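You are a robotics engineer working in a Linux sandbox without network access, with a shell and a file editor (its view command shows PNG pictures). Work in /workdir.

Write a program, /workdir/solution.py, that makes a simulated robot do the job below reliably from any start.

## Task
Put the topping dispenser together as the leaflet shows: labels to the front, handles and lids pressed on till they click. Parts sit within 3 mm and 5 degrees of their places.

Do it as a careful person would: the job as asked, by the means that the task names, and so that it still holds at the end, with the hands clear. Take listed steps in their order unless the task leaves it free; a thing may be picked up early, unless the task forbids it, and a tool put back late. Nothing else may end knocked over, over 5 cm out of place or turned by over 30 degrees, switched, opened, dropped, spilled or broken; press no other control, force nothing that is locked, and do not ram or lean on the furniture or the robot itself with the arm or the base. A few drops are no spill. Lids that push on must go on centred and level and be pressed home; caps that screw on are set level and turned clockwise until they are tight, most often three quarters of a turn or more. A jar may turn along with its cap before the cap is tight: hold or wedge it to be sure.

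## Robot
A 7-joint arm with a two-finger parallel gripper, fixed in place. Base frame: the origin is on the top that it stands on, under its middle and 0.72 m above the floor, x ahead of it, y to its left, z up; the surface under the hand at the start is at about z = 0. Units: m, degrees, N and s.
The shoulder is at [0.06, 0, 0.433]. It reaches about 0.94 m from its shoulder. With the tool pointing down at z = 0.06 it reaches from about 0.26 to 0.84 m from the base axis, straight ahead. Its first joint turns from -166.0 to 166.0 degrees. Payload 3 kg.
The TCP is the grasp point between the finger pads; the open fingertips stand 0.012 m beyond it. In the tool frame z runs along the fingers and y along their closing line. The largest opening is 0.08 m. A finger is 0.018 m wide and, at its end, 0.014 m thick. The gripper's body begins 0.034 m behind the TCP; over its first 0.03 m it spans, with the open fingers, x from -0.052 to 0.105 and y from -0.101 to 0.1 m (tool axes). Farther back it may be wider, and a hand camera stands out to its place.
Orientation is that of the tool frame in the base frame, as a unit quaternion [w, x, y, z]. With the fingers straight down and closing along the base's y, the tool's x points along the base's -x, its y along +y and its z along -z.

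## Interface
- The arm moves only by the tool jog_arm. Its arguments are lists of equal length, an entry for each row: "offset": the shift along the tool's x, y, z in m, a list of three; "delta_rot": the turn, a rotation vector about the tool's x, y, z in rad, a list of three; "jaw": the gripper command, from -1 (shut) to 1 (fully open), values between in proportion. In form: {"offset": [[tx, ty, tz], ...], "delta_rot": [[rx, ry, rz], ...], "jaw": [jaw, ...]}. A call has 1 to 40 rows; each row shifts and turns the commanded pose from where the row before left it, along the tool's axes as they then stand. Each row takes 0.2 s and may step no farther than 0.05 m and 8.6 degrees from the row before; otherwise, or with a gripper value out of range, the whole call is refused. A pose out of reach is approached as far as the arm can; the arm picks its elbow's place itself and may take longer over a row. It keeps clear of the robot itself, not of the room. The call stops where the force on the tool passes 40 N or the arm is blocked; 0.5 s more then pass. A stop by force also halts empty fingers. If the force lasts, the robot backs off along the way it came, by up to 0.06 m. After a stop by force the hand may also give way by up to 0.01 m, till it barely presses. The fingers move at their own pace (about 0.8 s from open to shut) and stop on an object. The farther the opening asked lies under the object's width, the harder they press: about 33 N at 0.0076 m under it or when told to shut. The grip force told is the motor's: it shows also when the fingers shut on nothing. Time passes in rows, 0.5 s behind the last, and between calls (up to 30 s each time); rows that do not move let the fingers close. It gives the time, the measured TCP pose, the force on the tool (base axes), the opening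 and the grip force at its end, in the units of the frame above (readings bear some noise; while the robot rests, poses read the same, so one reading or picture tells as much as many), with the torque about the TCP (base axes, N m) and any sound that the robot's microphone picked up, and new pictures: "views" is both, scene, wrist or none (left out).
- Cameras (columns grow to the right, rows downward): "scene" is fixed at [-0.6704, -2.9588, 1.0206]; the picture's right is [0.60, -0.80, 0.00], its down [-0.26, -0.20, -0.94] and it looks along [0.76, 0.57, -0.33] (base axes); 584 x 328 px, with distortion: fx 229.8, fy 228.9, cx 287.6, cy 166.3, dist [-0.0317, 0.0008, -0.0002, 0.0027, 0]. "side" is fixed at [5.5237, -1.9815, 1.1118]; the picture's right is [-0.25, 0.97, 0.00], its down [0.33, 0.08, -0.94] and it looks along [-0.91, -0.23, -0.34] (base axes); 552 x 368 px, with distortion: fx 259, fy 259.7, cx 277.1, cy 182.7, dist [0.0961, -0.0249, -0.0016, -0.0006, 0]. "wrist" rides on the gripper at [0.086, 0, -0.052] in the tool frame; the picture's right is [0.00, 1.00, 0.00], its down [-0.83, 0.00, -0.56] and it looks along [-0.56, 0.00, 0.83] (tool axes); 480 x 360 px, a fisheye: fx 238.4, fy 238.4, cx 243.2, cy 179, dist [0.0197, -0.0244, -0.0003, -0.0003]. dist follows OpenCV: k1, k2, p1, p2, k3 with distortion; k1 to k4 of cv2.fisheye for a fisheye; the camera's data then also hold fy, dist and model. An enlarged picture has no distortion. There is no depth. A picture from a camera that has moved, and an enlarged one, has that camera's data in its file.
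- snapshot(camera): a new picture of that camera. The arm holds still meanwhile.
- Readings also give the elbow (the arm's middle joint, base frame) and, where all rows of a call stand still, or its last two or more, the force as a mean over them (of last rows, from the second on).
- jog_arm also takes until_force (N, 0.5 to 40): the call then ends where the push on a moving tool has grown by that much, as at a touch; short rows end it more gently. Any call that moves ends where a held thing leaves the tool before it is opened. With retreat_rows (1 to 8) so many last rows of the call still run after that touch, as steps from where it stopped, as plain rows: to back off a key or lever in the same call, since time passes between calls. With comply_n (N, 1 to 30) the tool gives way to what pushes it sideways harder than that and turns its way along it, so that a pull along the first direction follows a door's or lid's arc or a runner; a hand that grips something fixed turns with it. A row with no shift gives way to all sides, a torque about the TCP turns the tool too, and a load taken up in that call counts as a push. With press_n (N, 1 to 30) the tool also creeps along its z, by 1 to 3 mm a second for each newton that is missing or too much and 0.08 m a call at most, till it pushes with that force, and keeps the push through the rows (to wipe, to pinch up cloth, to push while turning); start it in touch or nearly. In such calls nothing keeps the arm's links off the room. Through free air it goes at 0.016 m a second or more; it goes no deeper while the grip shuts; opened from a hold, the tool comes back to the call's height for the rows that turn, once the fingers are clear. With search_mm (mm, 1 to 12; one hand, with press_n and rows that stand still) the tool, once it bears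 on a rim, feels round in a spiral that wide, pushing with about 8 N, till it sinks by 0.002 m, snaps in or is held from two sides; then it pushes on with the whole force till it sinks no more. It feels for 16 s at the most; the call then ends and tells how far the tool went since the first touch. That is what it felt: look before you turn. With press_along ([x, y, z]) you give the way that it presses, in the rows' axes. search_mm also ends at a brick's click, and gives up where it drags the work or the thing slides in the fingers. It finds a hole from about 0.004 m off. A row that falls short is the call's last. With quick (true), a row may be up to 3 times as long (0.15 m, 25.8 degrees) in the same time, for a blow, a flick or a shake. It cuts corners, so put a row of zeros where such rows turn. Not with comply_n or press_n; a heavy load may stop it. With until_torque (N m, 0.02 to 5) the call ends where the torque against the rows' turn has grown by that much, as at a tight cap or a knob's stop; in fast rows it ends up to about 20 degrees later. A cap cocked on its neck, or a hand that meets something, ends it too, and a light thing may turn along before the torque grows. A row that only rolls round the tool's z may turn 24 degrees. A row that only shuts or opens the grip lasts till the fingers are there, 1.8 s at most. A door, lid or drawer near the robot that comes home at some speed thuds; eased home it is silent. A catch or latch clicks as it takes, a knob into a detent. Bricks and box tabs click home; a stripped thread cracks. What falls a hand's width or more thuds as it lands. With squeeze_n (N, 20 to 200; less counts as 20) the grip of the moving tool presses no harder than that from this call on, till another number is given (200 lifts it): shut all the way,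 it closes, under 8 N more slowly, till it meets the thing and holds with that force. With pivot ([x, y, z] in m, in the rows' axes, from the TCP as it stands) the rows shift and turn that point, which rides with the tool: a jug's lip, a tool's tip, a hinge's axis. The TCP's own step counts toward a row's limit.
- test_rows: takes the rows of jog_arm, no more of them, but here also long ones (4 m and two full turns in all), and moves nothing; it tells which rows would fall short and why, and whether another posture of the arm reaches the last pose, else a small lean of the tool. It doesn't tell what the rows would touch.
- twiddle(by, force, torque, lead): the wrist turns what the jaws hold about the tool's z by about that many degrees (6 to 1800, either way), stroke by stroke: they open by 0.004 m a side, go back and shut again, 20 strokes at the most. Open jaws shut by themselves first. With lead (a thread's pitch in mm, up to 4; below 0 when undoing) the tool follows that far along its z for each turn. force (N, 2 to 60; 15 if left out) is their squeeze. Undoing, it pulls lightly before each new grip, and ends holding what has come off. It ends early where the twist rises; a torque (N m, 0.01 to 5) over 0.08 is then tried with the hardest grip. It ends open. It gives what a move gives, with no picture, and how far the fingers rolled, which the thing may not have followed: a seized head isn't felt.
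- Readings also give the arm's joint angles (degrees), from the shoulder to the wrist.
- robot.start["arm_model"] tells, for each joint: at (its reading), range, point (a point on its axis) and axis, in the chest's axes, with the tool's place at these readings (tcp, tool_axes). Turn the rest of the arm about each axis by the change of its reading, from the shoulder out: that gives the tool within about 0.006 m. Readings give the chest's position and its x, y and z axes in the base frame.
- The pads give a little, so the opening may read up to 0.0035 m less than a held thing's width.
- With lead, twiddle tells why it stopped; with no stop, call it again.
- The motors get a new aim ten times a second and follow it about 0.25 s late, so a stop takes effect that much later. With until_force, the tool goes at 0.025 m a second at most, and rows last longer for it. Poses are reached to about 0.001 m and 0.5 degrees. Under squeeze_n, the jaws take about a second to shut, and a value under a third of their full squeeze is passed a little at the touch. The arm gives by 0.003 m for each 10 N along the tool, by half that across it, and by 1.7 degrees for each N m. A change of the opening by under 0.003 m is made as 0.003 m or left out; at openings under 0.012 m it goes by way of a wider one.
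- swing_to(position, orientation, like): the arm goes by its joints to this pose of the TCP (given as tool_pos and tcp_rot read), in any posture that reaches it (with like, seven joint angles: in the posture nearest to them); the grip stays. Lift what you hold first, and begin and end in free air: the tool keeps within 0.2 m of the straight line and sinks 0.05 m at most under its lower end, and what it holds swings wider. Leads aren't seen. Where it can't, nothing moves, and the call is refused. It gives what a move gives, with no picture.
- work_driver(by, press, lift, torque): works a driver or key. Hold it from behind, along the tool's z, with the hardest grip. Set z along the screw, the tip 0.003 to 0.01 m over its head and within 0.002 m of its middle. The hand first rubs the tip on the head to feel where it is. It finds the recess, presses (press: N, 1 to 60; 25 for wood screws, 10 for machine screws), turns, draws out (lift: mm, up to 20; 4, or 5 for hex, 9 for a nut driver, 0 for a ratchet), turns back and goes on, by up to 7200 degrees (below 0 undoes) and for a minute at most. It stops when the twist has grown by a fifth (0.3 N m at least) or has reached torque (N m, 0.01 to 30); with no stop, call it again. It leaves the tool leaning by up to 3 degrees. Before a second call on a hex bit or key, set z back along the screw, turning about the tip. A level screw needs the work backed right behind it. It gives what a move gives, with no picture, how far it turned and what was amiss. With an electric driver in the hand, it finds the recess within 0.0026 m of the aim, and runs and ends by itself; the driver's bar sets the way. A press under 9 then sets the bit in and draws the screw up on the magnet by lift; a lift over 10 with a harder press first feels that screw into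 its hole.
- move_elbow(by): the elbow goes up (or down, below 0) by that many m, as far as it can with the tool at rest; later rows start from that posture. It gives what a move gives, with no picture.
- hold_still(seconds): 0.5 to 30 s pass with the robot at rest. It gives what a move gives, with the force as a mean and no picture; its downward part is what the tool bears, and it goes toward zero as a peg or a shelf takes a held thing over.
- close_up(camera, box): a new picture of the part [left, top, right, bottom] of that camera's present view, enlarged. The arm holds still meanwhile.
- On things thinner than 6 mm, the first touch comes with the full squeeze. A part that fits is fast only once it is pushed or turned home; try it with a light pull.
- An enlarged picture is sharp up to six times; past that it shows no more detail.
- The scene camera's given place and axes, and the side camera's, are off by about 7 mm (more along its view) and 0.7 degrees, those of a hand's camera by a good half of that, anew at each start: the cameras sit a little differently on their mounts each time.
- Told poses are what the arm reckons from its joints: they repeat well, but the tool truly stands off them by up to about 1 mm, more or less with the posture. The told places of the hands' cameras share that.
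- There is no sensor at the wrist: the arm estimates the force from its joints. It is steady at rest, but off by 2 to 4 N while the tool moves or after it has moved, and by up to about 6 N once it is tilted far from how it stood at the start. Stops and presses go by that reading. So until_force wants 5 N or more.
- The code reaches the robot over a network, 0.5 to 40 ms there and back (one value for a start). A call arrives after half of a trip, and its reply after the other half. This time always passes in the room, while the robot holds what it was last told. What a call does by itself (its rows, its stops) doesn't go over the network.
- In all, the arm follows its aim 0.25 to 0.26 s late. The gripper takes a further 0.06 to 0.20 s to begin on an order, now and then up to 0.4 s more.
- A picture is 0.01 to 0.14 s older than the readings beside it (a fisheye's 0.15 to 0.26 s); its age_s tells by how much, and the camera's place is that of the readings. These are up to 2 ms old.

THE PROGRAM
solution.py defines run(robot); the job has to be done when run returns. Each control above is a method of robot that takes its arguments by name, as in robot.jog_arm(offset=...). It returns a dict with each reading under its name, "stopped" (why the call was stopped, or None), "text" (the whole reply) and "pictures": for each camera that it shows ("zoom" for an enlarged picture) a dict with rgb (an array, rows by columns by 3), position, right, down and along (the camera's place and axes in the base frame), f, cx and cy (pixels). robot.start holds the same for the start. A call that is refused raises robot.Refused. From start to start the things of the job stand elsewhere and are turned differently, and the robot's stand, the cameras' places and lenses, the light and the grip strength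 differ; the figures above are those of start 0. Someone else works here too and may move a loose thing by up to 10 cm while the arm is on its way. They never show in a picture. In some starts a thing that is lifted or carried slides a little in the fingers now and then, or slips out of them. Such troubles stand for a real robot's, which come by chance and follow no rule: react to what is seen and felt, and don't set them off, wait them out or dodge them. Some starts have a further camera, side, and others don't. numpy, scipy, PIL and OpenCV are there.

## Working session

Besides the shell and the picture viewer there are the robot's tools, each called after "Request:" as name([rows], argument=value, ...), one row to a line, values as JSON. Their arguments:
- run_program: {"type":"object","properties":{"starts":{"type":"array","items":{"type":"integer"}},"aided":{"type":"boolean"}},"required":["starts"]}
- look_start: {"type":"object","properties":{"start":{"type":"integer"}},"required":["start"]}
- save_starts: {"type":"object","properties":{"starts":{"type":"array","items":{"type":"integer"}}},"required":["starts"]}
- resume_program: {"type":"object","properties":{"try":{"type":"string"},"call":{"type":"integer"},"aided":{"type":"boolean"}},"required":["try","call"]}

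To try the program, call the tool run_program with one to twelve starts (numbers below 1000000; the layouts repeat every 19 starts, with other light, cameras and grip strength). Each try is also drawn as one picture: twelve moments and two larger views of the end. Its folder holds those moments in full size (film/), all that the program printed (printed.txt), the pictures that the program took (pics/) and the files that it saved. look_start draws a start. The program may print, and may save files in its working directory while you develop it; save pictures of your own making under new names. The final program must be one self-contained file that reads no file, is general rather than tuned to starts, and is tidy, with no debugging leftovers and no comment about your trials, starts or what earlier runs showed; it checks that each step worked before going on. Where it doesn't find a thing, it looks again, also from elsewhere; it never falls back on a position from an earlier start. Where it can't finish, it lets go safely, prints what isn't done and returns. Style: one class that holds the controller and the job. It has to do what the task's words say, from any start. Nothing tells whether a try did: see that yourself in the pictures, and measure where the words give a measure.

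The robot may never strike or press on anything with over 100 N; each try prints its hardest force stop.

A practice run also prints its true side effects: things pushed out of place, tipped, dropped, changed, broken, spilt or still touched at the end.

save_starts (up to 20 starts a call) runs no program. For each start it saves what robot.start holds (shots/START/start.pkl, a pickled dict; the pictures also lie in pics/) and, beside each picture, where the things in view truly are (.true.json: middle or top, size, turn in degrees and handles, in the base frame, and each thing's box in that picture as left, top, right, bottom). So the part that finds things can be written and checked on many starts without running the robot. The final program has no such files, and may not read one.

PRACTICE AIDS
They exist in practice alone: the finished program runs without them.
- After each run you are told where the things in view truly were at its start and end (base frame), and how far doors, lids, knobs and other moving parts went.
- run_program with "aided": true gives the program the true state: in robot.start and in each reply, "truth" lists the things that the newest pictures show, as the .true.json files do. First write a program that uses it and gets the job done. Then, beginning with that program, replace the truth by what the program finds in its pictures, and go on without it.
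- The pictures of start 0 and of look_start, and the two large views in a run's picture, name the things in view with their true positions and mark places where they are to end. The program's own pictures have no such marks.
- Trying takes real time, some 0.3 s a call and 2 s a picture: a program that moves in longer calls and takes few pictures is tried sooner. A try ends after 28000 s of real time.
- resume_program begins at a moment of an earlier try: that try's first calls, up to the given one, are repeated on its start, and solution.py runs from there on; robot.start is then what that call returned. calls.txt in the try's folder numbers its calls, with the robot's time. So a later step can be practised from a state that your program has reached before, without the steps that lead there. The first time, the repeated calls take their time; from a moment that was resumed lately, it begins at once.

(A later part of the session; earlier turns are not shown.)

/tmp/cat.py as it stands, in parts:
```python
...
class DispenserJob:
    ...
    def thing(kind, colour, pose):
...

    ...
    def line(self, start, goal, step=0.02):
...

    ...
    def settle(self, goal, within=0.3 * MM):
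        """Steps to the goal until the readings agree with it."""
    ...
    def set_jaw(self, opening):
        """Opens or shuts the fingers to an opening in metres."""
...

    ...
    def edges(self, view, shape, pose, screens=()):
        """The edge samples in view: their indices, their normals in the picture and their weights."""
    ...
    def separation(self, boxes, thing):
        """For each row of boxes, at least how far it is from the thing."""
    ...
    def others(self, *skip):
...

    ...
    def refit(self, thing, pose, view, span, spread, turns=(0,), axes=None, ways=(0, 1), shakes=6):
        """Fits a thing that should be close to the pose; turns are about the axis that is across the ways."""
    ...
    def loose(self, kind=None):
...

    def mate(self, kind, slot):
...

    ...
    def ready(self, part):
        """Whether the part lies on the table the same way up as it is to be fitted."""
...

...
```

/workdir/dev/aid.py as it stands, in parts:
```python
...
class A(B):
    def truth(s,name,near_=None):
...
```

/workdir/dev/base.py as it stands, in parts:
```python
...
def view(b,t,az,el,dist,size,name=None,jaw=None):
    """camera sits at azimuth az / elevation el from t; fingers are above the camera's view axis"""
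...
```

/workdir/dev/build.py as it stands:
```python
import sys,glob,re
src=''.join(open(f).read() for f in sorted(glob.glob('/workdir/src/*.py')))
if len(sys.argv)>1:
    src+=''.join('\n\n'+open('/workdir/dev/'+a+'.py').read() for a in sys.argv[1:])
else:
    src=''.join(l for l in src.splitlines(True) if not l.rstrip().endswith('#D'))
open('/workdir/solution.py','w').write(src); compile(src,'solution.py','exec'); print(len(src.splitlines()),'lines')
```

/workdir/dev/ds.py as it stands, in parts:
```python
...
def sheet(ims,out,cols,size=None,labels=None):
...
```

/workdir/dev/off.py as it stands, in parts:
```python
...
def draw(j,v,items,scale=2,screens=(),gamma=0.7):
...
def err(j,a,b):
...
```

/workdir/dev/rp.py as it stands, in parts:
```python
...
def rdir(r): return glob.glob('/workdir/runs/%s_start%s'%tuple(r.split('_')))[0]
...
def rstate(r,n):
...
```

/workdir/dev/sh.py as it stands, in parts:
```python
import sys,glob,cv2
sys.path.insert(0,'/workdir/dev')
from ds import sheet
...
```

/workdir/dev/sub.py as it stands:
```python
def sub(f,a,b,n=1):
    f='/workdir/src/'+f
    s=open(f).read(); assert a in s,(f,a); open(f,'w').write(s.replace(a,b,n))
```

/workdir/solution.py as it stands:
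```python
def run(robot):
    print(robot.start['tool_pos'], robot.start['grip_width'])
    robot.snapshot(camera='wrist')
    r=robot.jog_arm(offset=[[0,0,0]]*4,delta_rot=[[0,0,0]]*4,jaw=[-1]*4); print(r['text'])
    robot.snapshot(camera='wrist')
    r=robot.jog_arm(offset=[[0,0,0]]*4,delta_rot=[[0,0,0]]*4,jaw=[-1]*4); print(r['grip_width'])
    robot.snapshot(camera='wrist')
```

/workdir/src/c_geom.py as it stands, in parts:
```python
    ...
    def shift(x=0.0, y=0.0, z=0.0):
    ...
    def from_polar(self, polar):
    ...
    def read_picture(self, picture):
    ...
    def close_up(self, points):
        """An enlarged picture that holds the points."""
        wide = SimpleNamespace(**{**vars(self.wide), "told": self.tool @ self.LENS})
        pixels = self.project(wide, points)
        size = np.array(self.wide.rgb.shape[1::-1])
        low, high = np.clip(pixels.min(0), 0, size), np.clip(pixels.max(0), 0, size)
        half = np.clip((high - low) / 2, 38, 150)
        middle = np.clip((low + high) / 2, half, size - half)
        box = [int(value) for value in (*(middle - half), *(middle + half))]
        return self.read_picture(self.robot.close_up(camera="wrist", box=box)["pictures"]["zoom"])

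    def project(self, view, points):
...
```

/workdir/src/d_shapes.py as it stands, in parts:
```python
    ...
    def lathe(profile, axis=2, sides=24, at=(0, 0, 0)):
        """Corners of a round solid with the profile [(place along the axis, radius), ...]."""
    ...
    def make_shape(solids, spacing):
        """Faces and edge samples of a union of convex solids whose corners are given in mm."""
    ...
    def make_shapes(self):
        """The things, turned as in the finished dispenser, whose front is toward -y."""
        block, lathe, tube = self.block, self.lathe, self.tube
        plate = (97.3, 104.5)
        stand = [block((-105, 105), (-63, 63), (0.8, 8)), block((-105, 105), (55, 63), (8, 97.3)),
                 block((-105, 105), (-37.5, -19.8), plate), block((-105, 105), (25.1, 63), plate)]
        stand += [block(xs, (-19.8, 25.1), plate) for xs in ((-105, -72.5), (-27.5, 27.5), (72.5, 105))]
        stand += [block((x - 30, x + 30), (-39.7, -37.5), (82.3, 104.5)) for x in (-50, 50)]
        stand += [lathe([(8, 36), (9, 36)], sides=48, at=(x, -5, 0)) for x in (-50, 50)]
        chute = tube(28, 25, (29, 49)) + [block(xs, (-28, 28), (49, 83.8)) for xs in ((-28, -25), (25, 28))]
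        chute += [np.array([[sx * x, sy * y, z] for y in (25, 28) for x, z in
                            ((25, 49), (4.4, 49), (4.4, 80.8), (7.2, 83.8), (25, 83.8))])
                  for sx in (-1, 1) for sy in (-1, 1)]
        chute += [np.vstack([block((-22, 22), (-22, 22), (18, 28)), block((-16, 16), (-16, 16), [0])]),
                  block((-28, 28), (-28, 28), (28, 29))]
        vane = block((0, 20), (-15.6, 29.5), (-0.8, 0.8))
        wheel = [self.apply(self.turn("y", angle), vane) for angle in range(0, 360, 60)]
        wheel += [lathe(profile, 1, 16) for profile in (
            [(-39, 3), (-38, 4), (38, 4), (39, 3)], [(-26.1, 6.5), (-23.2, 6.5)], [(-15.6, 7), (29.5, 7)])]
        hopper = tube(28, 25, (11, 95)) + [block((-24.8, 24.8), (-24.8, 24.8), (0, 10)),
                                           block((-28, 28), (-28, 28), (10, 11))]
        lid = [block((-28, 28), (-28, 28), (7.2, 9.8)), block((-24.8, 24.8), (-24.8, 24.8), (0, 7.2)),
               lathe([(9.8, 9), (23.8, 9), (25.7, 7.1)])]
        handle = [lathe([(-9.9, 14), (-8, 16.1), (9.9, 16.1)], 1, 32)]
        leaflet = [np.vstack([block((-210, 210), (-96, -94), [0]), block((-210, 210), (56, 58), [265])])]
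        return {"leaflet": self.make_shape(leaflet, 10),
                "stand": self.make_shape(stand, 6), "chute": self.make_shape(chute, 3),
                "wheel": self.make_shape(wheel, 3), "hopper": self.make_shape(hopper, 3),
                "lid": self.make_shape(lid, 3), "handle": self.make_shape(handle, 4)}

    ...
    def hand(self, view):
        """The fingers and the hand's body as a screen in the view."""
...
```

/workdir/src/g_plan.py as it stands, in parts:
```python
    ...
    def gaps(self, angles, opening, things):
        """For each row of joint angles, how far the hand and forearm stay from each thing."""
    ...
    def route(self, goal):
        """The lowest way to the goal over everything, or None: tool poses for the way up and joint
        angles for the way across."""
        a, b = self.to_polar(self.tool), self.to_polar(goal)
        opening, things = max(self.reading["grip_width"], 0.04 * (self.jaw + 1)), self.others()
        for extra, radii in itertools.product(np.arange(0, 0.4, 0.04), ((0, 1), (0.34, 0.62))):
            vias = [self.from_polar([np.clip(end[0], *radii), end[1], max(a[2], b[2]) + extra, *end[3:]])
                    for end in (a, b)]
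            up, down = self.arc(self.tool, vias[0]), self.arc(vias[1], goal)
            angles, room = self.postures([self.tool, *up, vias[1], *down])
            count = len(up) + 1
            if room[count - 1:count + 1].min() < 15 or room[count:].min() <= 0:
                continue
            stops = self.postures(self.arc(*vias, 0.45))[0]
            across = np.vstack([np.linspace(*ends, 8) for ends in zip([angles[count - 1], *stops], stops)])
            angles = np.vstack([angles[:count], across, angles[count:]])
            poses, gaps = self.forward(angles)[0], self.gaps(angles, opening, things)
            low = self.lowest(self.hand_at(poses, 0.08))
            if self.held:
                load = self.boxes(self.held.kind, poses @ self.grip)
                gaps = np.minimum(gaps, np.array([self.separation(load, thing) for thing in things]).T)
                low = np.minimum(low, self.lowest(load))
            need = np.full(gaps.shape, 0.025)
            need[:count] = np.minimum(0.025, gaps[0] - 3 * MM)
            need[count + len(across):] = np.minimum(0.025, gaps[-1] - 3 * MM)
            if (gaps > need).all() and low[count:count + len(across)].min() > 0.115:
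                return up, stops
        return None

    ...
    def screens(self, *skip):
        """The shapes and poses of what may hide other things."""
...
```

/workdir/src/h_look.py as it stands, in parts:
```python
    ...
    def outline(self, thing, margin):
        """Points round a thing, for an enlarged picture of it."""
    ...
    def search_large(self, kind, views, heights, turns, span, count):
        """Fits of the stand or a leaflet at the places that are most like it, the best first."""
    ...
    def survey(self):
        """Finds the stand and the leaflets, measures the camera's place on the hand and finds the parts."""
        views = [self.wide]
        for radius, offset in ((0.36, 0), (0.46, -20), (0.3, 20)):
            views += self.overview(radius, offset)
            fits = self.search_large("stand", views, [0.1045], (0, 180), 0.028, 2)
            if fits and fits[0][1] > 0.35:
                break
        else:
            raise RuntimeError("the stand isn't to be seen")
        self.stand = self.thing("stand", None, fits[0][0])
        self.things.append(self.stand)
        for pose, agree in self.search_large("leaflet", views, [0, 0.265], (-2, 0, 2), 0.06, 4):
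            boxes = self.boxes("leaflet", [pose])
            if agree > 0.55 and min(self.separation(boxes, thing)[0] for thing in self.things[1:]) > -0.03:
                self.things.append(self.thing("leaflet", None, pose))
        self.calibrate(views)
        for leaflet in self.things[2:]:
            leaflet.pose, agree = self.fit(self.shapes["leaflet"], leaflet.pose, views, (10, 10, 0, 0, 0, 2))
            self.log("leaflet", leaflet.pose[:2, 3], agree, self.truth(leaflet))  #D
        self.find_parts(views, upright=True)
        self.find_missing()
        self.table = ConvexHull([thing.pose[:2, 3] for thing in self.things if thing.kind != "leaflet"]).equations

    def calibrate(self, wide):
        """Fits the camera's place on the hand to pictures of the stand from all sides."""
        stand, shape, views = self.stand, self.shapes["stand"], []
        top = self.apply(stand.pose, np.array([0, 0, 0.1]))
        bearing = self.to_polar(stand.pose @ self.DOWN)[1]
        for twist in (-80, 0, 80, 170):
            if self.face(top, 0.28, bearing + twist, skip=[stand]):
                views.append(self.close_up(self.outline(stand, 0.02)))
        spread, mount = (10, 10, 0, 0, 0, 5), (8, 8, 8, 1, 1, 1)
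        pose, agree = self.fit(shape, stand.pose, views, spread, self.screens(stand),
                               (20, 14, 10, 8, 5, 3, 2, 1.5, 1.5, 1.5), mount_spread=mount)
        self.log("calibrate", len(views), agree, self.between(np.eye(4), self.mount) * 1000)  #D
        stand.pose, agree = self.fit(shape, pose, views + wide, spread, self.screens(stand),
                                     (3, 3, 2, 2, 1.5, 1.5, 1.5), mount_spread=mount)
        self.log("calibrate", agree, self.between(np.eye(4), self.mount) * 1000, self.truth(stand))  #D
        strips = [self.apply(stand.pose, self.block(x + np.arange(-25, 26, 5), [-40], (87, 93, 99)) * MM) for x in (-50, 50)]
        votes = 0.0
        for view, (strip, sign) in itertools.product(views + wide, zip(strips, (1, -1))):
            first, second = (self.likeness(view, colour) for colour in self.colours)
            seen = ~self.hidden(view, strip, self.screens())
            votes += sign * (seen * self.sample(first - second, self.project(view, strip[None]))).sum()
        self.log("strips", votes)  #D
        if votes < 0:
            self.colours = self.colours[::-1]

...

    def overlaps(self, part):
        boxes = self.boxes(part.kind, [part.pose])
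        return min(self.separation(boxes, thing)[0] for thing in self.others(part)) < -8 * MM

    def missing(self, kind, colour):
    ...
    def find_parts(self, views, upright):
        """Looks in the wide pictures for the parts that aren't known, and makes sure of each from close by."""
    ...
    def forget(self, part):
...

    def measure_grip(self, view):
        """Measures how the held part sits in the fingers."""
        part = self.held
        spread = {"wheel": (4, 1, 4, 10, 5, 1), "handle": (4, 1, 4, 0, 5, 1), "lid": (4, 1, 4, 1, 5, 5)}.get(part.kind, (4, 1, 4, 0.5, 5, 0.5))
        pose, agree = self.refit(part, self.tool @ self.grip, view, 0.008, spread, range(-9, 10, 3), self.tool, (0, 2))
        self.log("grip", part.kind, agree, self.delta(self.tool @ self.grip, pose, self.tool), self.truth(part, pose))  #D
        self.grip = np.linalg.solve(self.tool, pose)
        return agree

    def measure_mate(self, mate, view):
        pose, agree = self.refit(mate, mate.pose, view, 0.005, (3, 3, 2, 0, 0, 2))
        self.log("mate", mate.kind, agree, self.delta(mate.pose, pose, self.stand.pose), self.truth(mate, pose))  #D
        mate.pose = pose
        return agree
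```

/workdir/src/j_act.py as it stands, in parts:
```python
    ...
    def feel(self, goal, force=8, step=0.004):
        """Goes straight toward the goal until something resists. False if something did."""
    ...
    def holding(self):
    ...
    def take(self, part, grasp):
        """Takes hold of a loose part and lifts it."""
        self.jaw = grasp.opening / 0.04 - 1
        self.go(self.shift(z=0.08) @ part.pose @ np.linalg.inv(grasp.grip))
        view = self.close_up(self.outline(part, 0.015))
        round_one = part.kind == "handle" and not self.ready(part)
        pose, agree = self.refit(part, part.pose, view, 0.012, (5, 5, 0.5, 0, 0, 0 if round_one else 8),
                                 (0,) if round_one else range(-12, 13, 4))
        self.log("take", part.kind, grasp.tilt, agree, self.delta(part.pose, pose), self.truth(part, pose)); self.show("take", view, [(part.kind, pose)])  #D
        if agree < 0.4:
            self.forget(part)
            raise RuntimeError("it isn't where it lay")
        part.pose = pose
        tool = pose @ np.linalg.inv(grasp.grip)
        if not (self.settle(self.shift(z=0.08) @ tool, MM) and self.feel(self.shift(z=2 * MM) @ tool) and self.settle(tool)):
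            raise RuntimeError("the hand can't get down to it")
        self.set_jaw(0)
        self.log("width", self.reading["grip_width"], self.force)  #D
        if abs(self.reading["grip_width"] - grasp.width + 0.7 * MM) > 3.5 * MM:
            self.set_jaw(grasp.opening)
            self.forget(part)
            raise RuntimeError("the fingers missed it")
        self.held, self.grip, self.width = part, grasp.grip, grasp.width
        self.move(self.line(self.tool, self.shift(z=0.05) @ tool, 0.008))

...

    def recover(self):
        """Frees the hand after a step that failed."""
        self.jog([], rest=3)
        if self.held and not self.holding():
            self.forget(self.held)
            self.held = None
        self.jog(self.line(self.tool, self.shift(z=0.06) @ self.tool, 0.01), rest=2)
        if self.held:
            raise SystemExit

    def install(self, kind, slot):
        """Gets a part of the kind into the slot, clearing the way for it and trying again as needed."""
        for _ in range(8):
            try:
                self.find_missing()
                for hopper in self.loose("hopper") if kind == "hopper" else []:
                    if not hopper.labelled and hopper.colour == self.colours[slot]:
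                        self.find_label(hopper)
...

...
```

View /tmp/a.png

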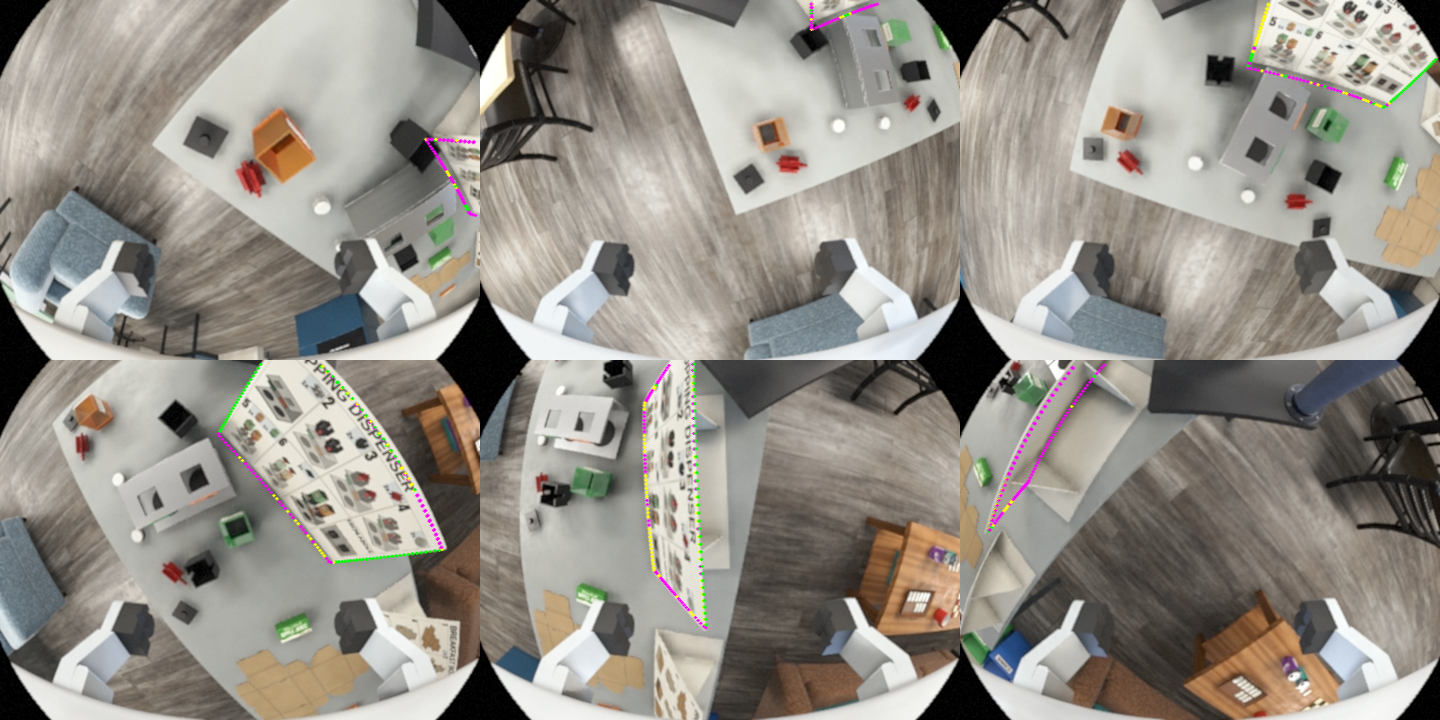

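Request:
resume_program(try="017_start10", call=129, aided=true)

```text
start 10: the program ran to its end; ended at 231 s after 5 calls; force stops 0; side effects: none; picture: runs/018_start10/film.png
truly, at the start (base frame, m): dispenser stand middle [0.327, 0.21, 0.053], turned 94.0 degrees; chute middle [0.394, 0.041, 0.042], turned -118.0 degrees; paddle wheel middle [0.513, 0.047, 0.018], turned 157.0 degrees; green hopper middle [0.282, 0.55, 0.048], turned -178.0 degrees; chute middle [0.32, 0.404, 0.042], turned -114.0 degrees; paddle wheel middle [0.509, 0.301, 0.018], turned 154.0 degrees; orange hopper middle [0.343, -0.072, 0.048], turned 144.0 degrees; dispenser handle middle [0.438, 0.208, 0.01], turned -36.0 degrees; hopper lid middle [0.524, -0.088, 0.013], turned 163.0 degrees; hopper lid middle [0.509, 0.554, 0.013], turned -118.0 degrees; leaflet middle [0.097, 0.474, 0.133], turned 102.0 degrees
truly, at the end (base frame, m): dispenser stand middle [0.327, 0.21, 0.053], turned 94.0 degrees; chute middle [0.322, 0.26, 0.119], turned 93.0 degrees; green hopper middle [0.282, 0.55, 0.048], turned -178.0 degrees; chute middle [0.327, 0.16, 0.119], turned -86.0 degrees; paddle wheel middle [0.495, 0.239, 0.018], turned 154.0 degrees; orange hopper middle [0.343, -0.072, 0.048], turned 144.0 degrees; hopper lid middle [0.509, 0.554, 0.013], turned -118.0 degrees; apple juice pack middle [0.295, 0.695, 0.016], turned 174.0 degrees; leaflet middle [0.097, 0.474, 0.133], turned 102.0 degrees
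truly, parts that move: breakfast box left inner wall turns from 90 (shut) to 0 (open) degrees: 0 at the start, 0 to 0 on the way, 0 at the end; breakfast box left wall top turns from 90 (shut) to 0 (open) degrees: 0 at the start, 0 to 0 on the way, 0 at the end; breakfast box left back ear turns from 90 (shut) to 0 (open) degrees: 0 at the start, 0 to 0 on the way, 0 at the end; breakfast box left lid wing turns from 90 (shut) to 0 (open) degrees: 0 at the start, 0 to 0 on the way, 0 at the end; breakfast box left front ear turns from 90 (shut) to 0 (open) degrees: -0 at the start, -0 to -0 on the way, -0 at the end; breakfast box left outer wall turns from 90 (shut) to 0 (open) degrees: -0 at the start, -0 to -0 on the way, -0 at the end
[0.5259, 0.3365, 0.0225] 0.0299
clock: 229.7
tool_pos: [0.5259, 0.3365, 0.0225]
tcp_rot: [0.0, -0.53, 0.848, -0.002]
wrist_force: [1.0, 2.3, 0.4]
mean force: [0.97, 2.29, 0.42]
wrist_torque: [-0.35, 0.26, -0.02]
grip_width: 0.0
gripper_force: 26.9
joint angles: [35.3, 50.1, 0.4, 112.8, -2.0, 17.0, -26.6]
elbow: [0.301, 0.1707, 0.572]
joints allow a turn about the tool's z of: [190.0, -220.0]
chest position: [-0.0001, -0.0, 0.4329]
chest axes: [[1.0, 0.0, 0.0], [0.0, 1.0, 0.0], [0.0, 0.0, 1.0]]
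0.0
```

```bash
cd /workdir; python3 - <<'EOF'
import sys; sys.path.insert(0,'/workdir/dev')
from sub import sub
sub('d_shapes.py','''        handle = [lathe([(-9.9, 14), (-8, 16.1), (9.9, 16.1)], 1, 32)]
''','''        handle = [lathe([(-9.9, 14), (-8, 16.1), (9.9, 16.1)], 1, 32), lathe([(9.9, 5.9), (9.92, 5.9)], 1, 16)]
''')
sub('c_geom.py','''        return self.read_picture(self.robot.close_up(camera="wrist", box=box)["pictures"]["zoom"])
''','''        return self.coarser(self.read_picture(self.robot.close_up(camera="wrist", box=box)["pictures"]["zoom"]), points)

    def coarser(self, view, points):
        """The view with no more pixels for each millimetre than the shapes are true to."""
        factor = 4.0 / MM * np.linalg.norm(points.mean(0) - self.eye(view)) / view.f
        if factor < 0.95:
            view.rgb = cv2.resize(view.rgb, None, fx=factor, fy=factor, interpolation=cv2.INTER_AREA)
            view.f, view.centre = view.f * factor, (view.centre + 0.5) * factor - 0.5
        return view
''')
sub('g_plan.py','''            need[:count] = np.minimum(0.025, gaps[0] - 3 * MM)
            need[count + len(across):] = np.minimum(0.025, gaps[-1] - 3 * MM)
''','''            for leg, end, via in ((slice(count), 0, a), (slice(count + len(across), None), -1, b)):
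                plumb = radii[0] < via[0] < radii[1]
                need[leg] = np.minimum(MM if plumb else 0.015, gaps[end] - 2 * MM)
''')
EOF
cat > /tmp/q.py <<'EOF'
import sys; sys.path.insert(0,'/workdir/dev')
from rp import *
import glob
n=int(sorted(glob.glob(rdir('017_10')+'/d*take_handle.jpg'))[-1].split('/d')[-1][:3])
j,v,d=rstate('017_10',n)
h=min(j.loose('handle'),key=lambda t:abs(t.pose[1,3]-0.208))
j.tool=j.from_polar([0.432,28.82,0.066,16.2,0.254,47.1]); j.held=h; j.grip=np.linalg.solve(j.shift(z=-0.05)@j.tool,h.pose); j.jaw=-1; j.reading['grip_width']=0.031
print(j.route(j.from_polar([0.554,37.41,0.061,52.59,0,-25])) is not None)
ims=[]
for n in (25,26,27,28):
    j,v,d=rstate('017_12',n); P=d['items'][0][1]; v=j.coarser(v,P[None,:3,3]); S=j.shapes['handle']
    h=j.held or min(j.loose('handle'),key=lambda t:np.linalg.norm(t.pose[:3,3]-P[:3,3]))
    if n in(26,28): Q,a=j.refit(h,P,v,0.008,(4,1,4,0,5,1),range(-9,10,3),j.tool,(0,2))
    else: Q,a=j.refit(h,P,v,0.012,(5,5,.5,0,0,8*(n==27)))
    print(n,a,err(j,P,Q),Q[2,:4],v.rgb.shape); ims.append(draw(j,v,[(S,Q)],scale=3,screens=j.screens(h)))
sheet(ims,'/tmp/a.png',2,600)
EOF
python3 /tmp/q.py
```

```text
True
25 0.7944272891493602 [ 0.   -0.15 -0.01  0.    0.   -0.  ] [ 0.   -1.    0.    0.01] (293, 293, 3)
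26 0.8015552502813381 [-0.1   0.4  -0.26 -1.37  0.41  0.47] [-0.   -0.31 -0.95  0.06] (234, 234, 3)
27 0.6308100648633759 [-0.    0.09  0.11 -0.   -0.    0.09] [-0.   -0.    1.    0.02] (244, 244, 3)
28 0.5982448458768689 [ 0.56  1.6   0.7  -8.07 -0.12  0.54] [-0.   -0.    1.    0.13] (452, 452, 3)
```

View /tmp/a.png

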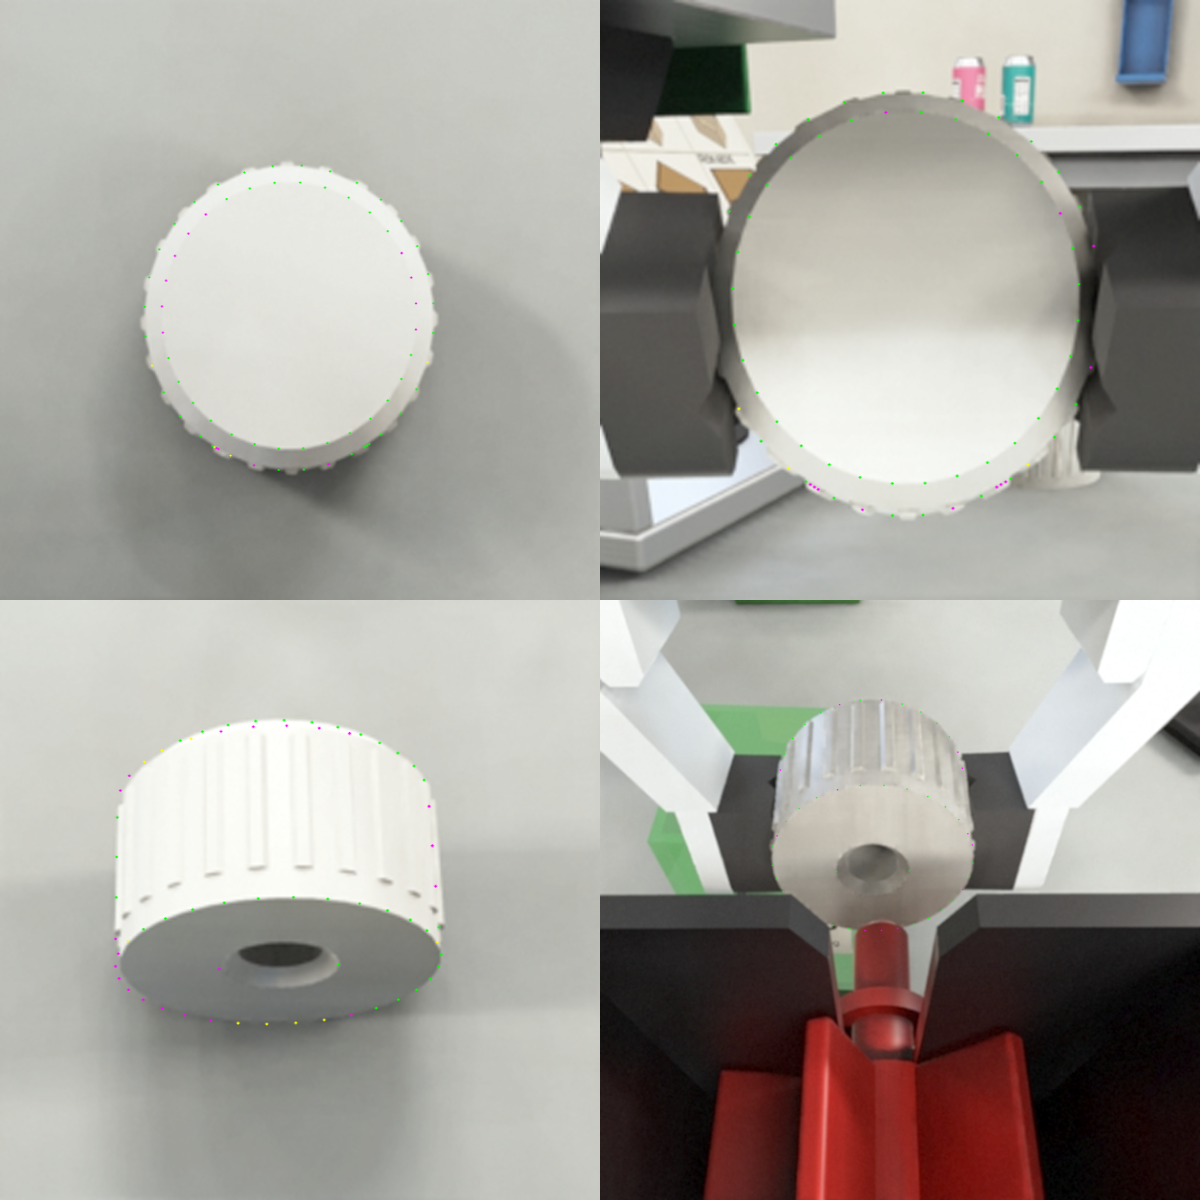

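```bash
cd /workdir; python3 - <<'EOF'
import sys; sys.path.insert(0,'/workdir/dev')
from sub import sub
sub('d_shapes.py','''        handle = [lathe([(-9.9, 14), (-8, 16.1), (9.9, 16.1)], 1, 32), lathe([(9.9, 5.9), (9.92, 5.9)], 1, 16)]
''','''        handle, core = (self.make_shape([lathe([(-9.9, 14), (-8, 16.1), (end, 16.1)], 1, 32)], 4) for end in (9.9, 7.7))
        bore = self.make_shape([lathe([(y - 0.1, radius), (y, radius)], 1, 16) for y, radius in ((9.9, 5.9), (8, 4.15))], 4)
        for key in ("points", "tangents", "normals", "lengths"):
            setattr(handle, key, np.concatenate([getattr(handle, key), getattr(bore, key)]))
        handle.faces = core.faces
''')
sub('d_shapes.py','"handle": self.make_shape(handle, 4)}','"handle": handle}')
s=open('/workdir/src/h_look.py').read()
a=s.index('        for pose, agree in self.search_large("leaflet"'); b=s.index('        self.find_parts(views, upright=True)')
s=s[:a]+'''        self.find_leaflets(views, 0.35)
        self.calibrate(views)
        self.find_leaflets(views, 0.7)
'''+s[b:]
s=s.replace('''    def calibrate(self, wide):''','''    def find_leaflets(self, views, least):
        """Takes the best fit of a leaflet, and all others that are good enough, as obstacles."""
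        self.things = self.things[:2]
        for pose, agree in self.search_large("leaflet", views, [0, 0.265], (-2, 0, 2), 0.06, 4):
            leaflet = self.thing("leaflet", None, pose)
            if agree > (least if len(self.things) > 2 else 0.35) and not self.overlaps(leaflet, 0.03):
                self.things.append(leaflet)
                self.log("leaflet", agree, self.truth(leaflet))  #D

    def calibrate(self, wide):''')
s=s.replace('''    def overlaps(self, part):
        boxes = self.boxes(part.kind, [part.pose])
        return min(self.separation(boxes, thing)[0] for thing in self.others(part)) < -8 * MM
''','''    def overlaps(self, part, depth=8 * MM):
        boxes = self.boxes(part.kind, [part.pose])
        return min(self.separation(boxes, thing)[0] for thing in self.others(part)
                   if (part.kind, thing.kind) != ("leaflet", "robot")) < -depth
''')
a=s.index('    def measure_grip(')
s=s[:a]+'''    def measure_grip(self, view):
        """Measures how the held part sits in the fingers. False if the picture doesn't tell."""
        part, shape, expected = self.held, self.shapes[self.held.kind], self.tool @ self.grip
        screens = self.screens(part)
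        free, seen = (self.edges(view, shape, expected, [*some, *self.hand(view)])[2].sum() for some in ([], screens))
        if seen < 0.6 * free:
            self.log("grip hidden", seen / free)  #D
            return False
        roll, spin = {"wheel": (10, 1), "handle": (0, 1), "lid": (1, 5)}.get(part.kind, (0.5, 0.5))
        pose, agree = self.fit(shape, expected, [view], (2, 1, 2, roll, 1, spin), screens, (4, 3, 2, 1.5, 1.5), self.tool)
        slid, better = self.refit(part, expected, view, 0.01, (4, 1, 4, roll, 5, spin), range(-12, 13, 4), self.tool, (0, 2))
        self.log("grip", part.kind, agree, self.delta(expected, pose, self.tool), better, self.delta(expected, slid, self.tool), self.truth(part, pose))  #D
        if better > agree + 0.04:
            pose, agree = slid, better
        if agree > 0.4:
            self.grip = np.linalg.solve(self.tool, pose)
        return agree > 0.4

    def measure_mate(self, mate, view):
        pose, agree = self.refit(mate, mate.pose, view, 0.005, (3, 3, 2, 0, 0, 2))
        self.log("mate", mate.kind, agree, self.delta(mate.pose, pose, self.stand.pose), self.truth(mate, pose))  #D
        if agree > 0.4:
            mate.pose = pose
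        return agree > 0.4

    def look_again(self, part):
        """Measures a loose part from where the hand is; returns by how much it was off."""
        view = self.close_up(self.outline(part, 0.015))
        turning = part.kind != "handle" or self.ready(part)
        pose, agree = self.refit(part, part.pose, view, 0.012, (5, 5, 0.5, 0, 0, 8 * turning),
                                 range(-12, 13, 4) if turning else (0,))
        self.log("look", part.kind, agree, self.delta(part.pose, pose), self.truth(part, pose)); self.show("take", view, [(part.kind, pose)])  #D
        if agree < 0.4:
            self.forget(part)
            raise RuntimeError("it isn't where it lay")
        off, part.pose = self.gap(part.pose, pose), pose
        return off
'''
open('/workdir/src/h_look.py','w').write(s)

s=open('/workdir/src/j_act.py').read()
a=s.index('        view = self.close_up(self.outline(part, 0.015))'); b=s.index('        self.set_jaw(0)')
s=s[:a]+'''        self.look_again(part)
        tool = part.pose @ np.linalg.inv(grasp.grip)
        if not (self.settle(self.shift(z=0.08) @ tool, 2 * MM) and self.feel(tool, step=0.005) and self.settle(tool, 0.6 * MM)):
            raise RuntimeError("the hand can't get down to it")
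        distance, angle = self.look_again(part)
        if distance > 3 * MM or angle > 5:
            raise RuntimeError("it isn't where it lay")
'''+s[b:]
s=s.replace('''        self.go(self.shift(z=0.08) @ part.pose @ np.linalg.inv(grasp.grip))''','''        self.jog([], rest=1)
        self.go(self.shift(z=0.08) @ part.pose @ np.linalg.inv(grasp.grip))''')
a=s.index('    def recover(self):'); b=s.index('    def install(')
s=s[:a]+'''    def recover(self):
        """Frees the hand after a step that failed."""
        self.jog([], rest=3)
        if self.held and not self.holding():
            self.forget(self.held)
            self.held = None
        self.jog(self.line(self.tool, self.shift(z=0.06) @ self.tool, 0.01), rest=2)
        if self.held:
            raise SystemExit
        self.set_jaw(0.08)

'''+s[b:]
s=s.replace('''        self.go(self.shift(z=0.08) @ part.pose''','''        self.go(self.shift(z=0.08) @ part.pose''').replace('''        self.jaw = grasp.opening / 0.04 - 1
        self.jog([], rest=1)
''','''        self.set_jaw(grasp.opening)
''')
open('/workdir/src/j_act.py','w').write(s)
EOF
python3 /tmp/q.py; python3 dev/build.py dbg; cat > dev/lg.sh <<'EOF'
#!/bin/bash
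# lg.sh run [pattern] : short view of the logs
for d in /workdir/runs/$1_start${3:-*}; do echo "== $d"; grep -v " pic \|None stopped in row" $d/log.txt | grep -E "${2:-ERROR|push|press|ROUTE|astray|REFUSED|swing off|Trace|Error|missing|\*}" | cut -c6-${W:-190}; done
EOF
chmod +x dev/lg.sh
```

```text
True
25 0.7944182057778774 [ 0.   -0.15 -0.01  0.    0.   -0.  ] [ 0.   -1.    0.    0.01] (293, 293, 3)
26 0.7995392333194643 [-0.1   0.4  -0.27 -1.38  0.36  0.42] [-0.   -0.3  -0.95  0.06] (234, 234, 3)
27 0.6118856708099708 [-0.01  0.15  0.16 -0.   -0.    0.04] [-0.   -0.    1.    0.02] (244, 244, 3)
28 0.638892578910212 [ 0.57  1.69  0.72 -8.48 -0.11  0.45] [-0.   -0.01  1.    0.13] (452, 452, 3)
1491 lines
```

Request:
run_program(starts=[10,12,13,9], aided=true)

```text
start 10: the program ran to its end; ended at 785 s after 468 calls; force stops 3, the hardest at 43 N; side effects: topper lid1 is still touched; picture: runs/019_start10/film.png
truly, at the start (base frame, m): dispenser stand middle [0.327, 0.21, 0.053], turned 94.0 degrees; chute middle [0.394, 0.041, 0.042], turned -118.0 degrees; paddle wheel middle [0.513, 0.047, 0.018], turned 157.0 degrees; green hopper middle [0.282, 0.55, 0.048], turned -178.0 degrees; chute middle [0.32, 0.404, 0.042], turned -114.0 degrees; paddle wheel middle [0.509, 0.301, 0.018], turned 154.0 degrees; orange hopper middle [0.343, -0.072, 0.048], turned 144.0 degrees; dispenser handle middle [0.438, 0.208, 0.01], turned -36.0 degrees; hopper lid middle [0.524, -0.088, 0.013], turned 163.0 degrees; hopper lid middle [0.509, 0.554, 0.013], turned -118.0 degrees; leaflet middle [0.097, 0.474, 0.133], turned 102.0 degrees
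truly, at the end (base frame, m): dispenser stand middle [0.327, 0.21, 0.053], turned 94.0 degrees; chute middle [0.322, 0.26, 0.119], turned 94.0 degrees; paddle wheel middle [0.334, 0.16, 0.13], turned 93.0 degrees; green hopper middle [0.328, 0.161, 0.199], turned 94.0 degrees; chute middle [0.328, 0.16, 0.119], turned -86.0 degrees; paddle wheel middle [0.327, 0.261, 0.13], turned 94.0 degrees; orange hopper middle [0.322, 0.26, 0.199], turned 94.0 degrees; hopper lid middle [0.328, 0.161, 0.252], turned -176.0 degrees; hopper lid middle [0.321, 0.26, 0.326], turned -175.0 degrees; leaflet middle [0.097, 0.474, 0.133], turned 102.0 degrees
truly, parts that move: breakfast box left inner wall turns from 90 (shut) to 0 (open) degrees: 0 at the start, 0 to 0 on the way, 0 at the end; breakfast box lid turns from 90 (shut) to 0 (open) degrees: -0 at the start, -0 to -0 on the way, -0 at the end; breakfast box left wall top turns from 90 (shut) to 0 (open) degrees: 0 at the start, 0 to 0 on the way, 0 at the end; breakfast box left back ear turns from 90 (shut) to 0 (open) degrees: 0 at the start, 0 to 0 on the way, 0 at the end
Not done:

start 12: the program ran to its end; ended at 755 s after 491 calls; force stops 0; side effects: none; picture: runs/019_start12/film.png
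truly, at the start (base frame, m): dispenser stand middle [0.454, -0.035, 0.053], turned 128.0 degrees; chute middle [0.304, -0.074, 0.042], turned -120.0 degrees; paddle wheel middle [0.395, -0.343, 0.018], turned 111.0 degrees; green hopper middle [0.503, 0.105, 0.048], turned -55.0 degrees; chute middle [0.61, 0.052, 0.042], turned 41.0 degrees; paddle wheel middle [0.659, -0.015, 0.018], turned 151.0 degrees; orange hopper middle [0.309, -0.305, 0.048], turned -137.0 degrees; dispenser handle middle [0.463, -0.206, 0.01], turned 175.0 degrees; hopper lid middle [0.319, -0.418, 0.013], turned 60.0 degrees; dispenser handle middle [0.588, -0.128, 0.01], turned 123.0 degrees; hopper lid middle [0.768, 0.026, 0.013], turned 71.0 degrees
truly, at the end (base frame, m): dispenser stand middle [0.454, -0.035, 0.053], turned 128.0 degrees; chute middle [0.482, -0.076, 0.119], turned -52.0 degrees; paddle wheel middle [0.488, -0.072, 0.13], turned 128.0 degrees; green hopper middle [0.503, 0.105, 0.048], turned -55.0 degrees; chute middle [0.421, 0.003, 0.119], turned -52.0 degrees; paddle wheel middle [0.427, 0.008, 0.13], turned 128.0 degrees; orange hopper middle [0.421, 0.004, 0.199], turned 128.0 degrees; dispenser handle middle [0.455, 0.031, 0.13], turned 128.0 degrees; hopper lid middle [0.319, -0.418, 0.013], turned 60.0 degrees; dispenser handle middle [0.516, -0.049, 0.13], turned -52.0 degrees; hopper lid middle [0.768, 0.026, 0.013], turned 71.0 degrees; leaflet middle [0.337, 0.241, 0.133], turned 57.0 degrees; apple juice pack middle [0.735, 0.318, 0.016], turned 129.0 degrees
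truly, parts that move: breakfast box left inner wall turns from 90 (shut) to 0 (open) degrees: 0 at the start, 0 to 0 on the way, 0 at the end; breakfast box left wall top turns from 90 (shut) to 0 (open) degrees: 0 at the start, 0 to 0 on the way, 0 at the end; breakfast box left front ear turns from 90 (shut) to 0 (open) degrees: -0 at the start, -0 to -0 on the way, -0 at the end; breakfast box left outer wall turns from 90 (shut) to 0 (open) degrees: -0 at the start, -0 to -0 on the way, -0 at the end
Not done: no hopper could be fitted

start 13: the program ran to its end; ended at 776 s after 440 calls; force stops 0; side effects: none; picture: runs/019_start13/film.png
truly, at the start (base frame, m): dispenser stand middle [0.292, 0.248, 0.053], turned 91.0 degrees; chute middle [0.466, 0.25, 0.042], turned 117.0 degrees; paddle wheel middle [0.456, 0.095, 0.018], turned -164.0 degrees; green hopper middle [0.415, 0.666, 0.048], turned 37.0 degrees; chute middle [0.286, 0.447, 0.042], turned -144.0 degrees; paddle wheel middle [0.432, 0.44, 0.018], turned -137.0 degrees; orange hopper middle [0.311, 0.029, 0.048], turned -22.0 degrees; dispenser handle middle [0.383, 0.088, 0.01], turned 101.0 degrees; hopper lid middle [0.491, -0.02, 0.013], turned 86.0 degrees; dispenser handle middle [0.393, 0.342, 0.01], turned 110.0 degrees; hopper lid middle [0.417, 0.552, 0.013], turned -43.0 degrees
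truly, at the end (base frame, m): dispenser stand middle [0.292, 0.248, 0.053], turned 91.0 degrees; chute middle [0.29, 0.199, 0.119], turned 91.0 degrees; paddle wheel middle [0.456, 0.095, 0.018], turned -164.0 degrees; green hopper middle [0.415, 0.666, 0.048], turned 37.0 degrees; chute middle [0.288, 0.299, 0.119], turned -89.0 degrees; paddle wheel middle [0.432, 0.44, 0.018], turned -137.0 degrees; orange hopper middle [0.311, 0.029, 0.048], turned -22.0 degrees; dispenser handle middle [0.383, 0.088, 0.01], turned 101.0 degrees; hopper lid middle [0.491, -0.02, 0.013], turned 86.0 degrees; dispenser handle middle [0.393, 0.342, 0.01], turned 110.0 degrees; hopper lid middle [0.417, 0.552, 0.013], turned -43.0 degrees
truly, parts that move: breakfast box left inner wall turns from 90 (shut) to 0 (open) degrees: 0 at the start, 0 to 0 on the way, 0 at the end; breakfast box left outer wall turns from 90 (shut) to 0 (open) degrees: -0 at the start, -0 to -0 on the way, -0 at the end; breakfast box left front ear turns from 90 (shut) to 0 (open) degrees: -0 at the start, -0 to -0 on the way, -0 at the end; breakfast box left back ear turns from 90 (shut) to 0 (open) degrees: 0 at the start, 0 to 0 on the way, 0 at the end; breakfast box left wall top turns from 90 (shut) to 0 (open) degrees: 0 at the start, 0 to 0 on the way, 0 at the end
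Not done: no wheel could be fitted

start 9: the program ran to its end; ended at 639 s after 374 calls; force stops 0; side effects: none; picture: runs/019_start9/film.png
truly, at the start (base frame, m): dispenser stand middle [0.29, 0.317, 0.053], turned -82.0 degrees; chute middle [0.347, 0.064, 0.042], turned -153.0 degrees; paddle wheel middle [0.479, 0.064, 0.018], turned -161.0 degrees; green hopper middle [0.431, 0.418, 0.048], turned 71.0 degrees; chute middle [0.432, 0.206, 0.042], turned 73.0 degrees; paddle wheel middle [0.412, 0.557, 0.018], turned -136.0 degrees; orange hopper middle [0.249, 0.139, 0.048], turned -56.0 degrees; dispenser handle middle [0.529, 0.237, 0.01], turned 109.0 degrees; hopper lid middle [0.53, -0.076, 0.013], turned 103.0 degrees; dispenser handle middle [0.452, 0.32, 0.01], turned 90.0 degrees; hopper lid middle [0.428, 0.662, 0.013], turned 170.0 degrees; leaflet middle [0.091, 0.451, 0.133], turned 91.0 degrees
truly, at the end (base frame, m): dispenser stand middle [0.29, 0.317, 0.053], turned -82.0 degrees; chute middle [0.286, 0.367, 0.119], turned -83.0 degrees; paddle wheel middle [0.479, 0.064, 0.018], turned -161.0 degrees; green hopper middle [0.431, 0.418, 0.048], turned 71.0 degrees; chute middle [0.299, 0.268, 0.119], turned -82.0 degrees; orange hopper middle [0.249, 0.139, 0.048], turned -56.0 degrees; hopper lid middle [0.53, -0.076, 0.013], turned 103.0 degrees
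Not done: no wheel could be fitted
```

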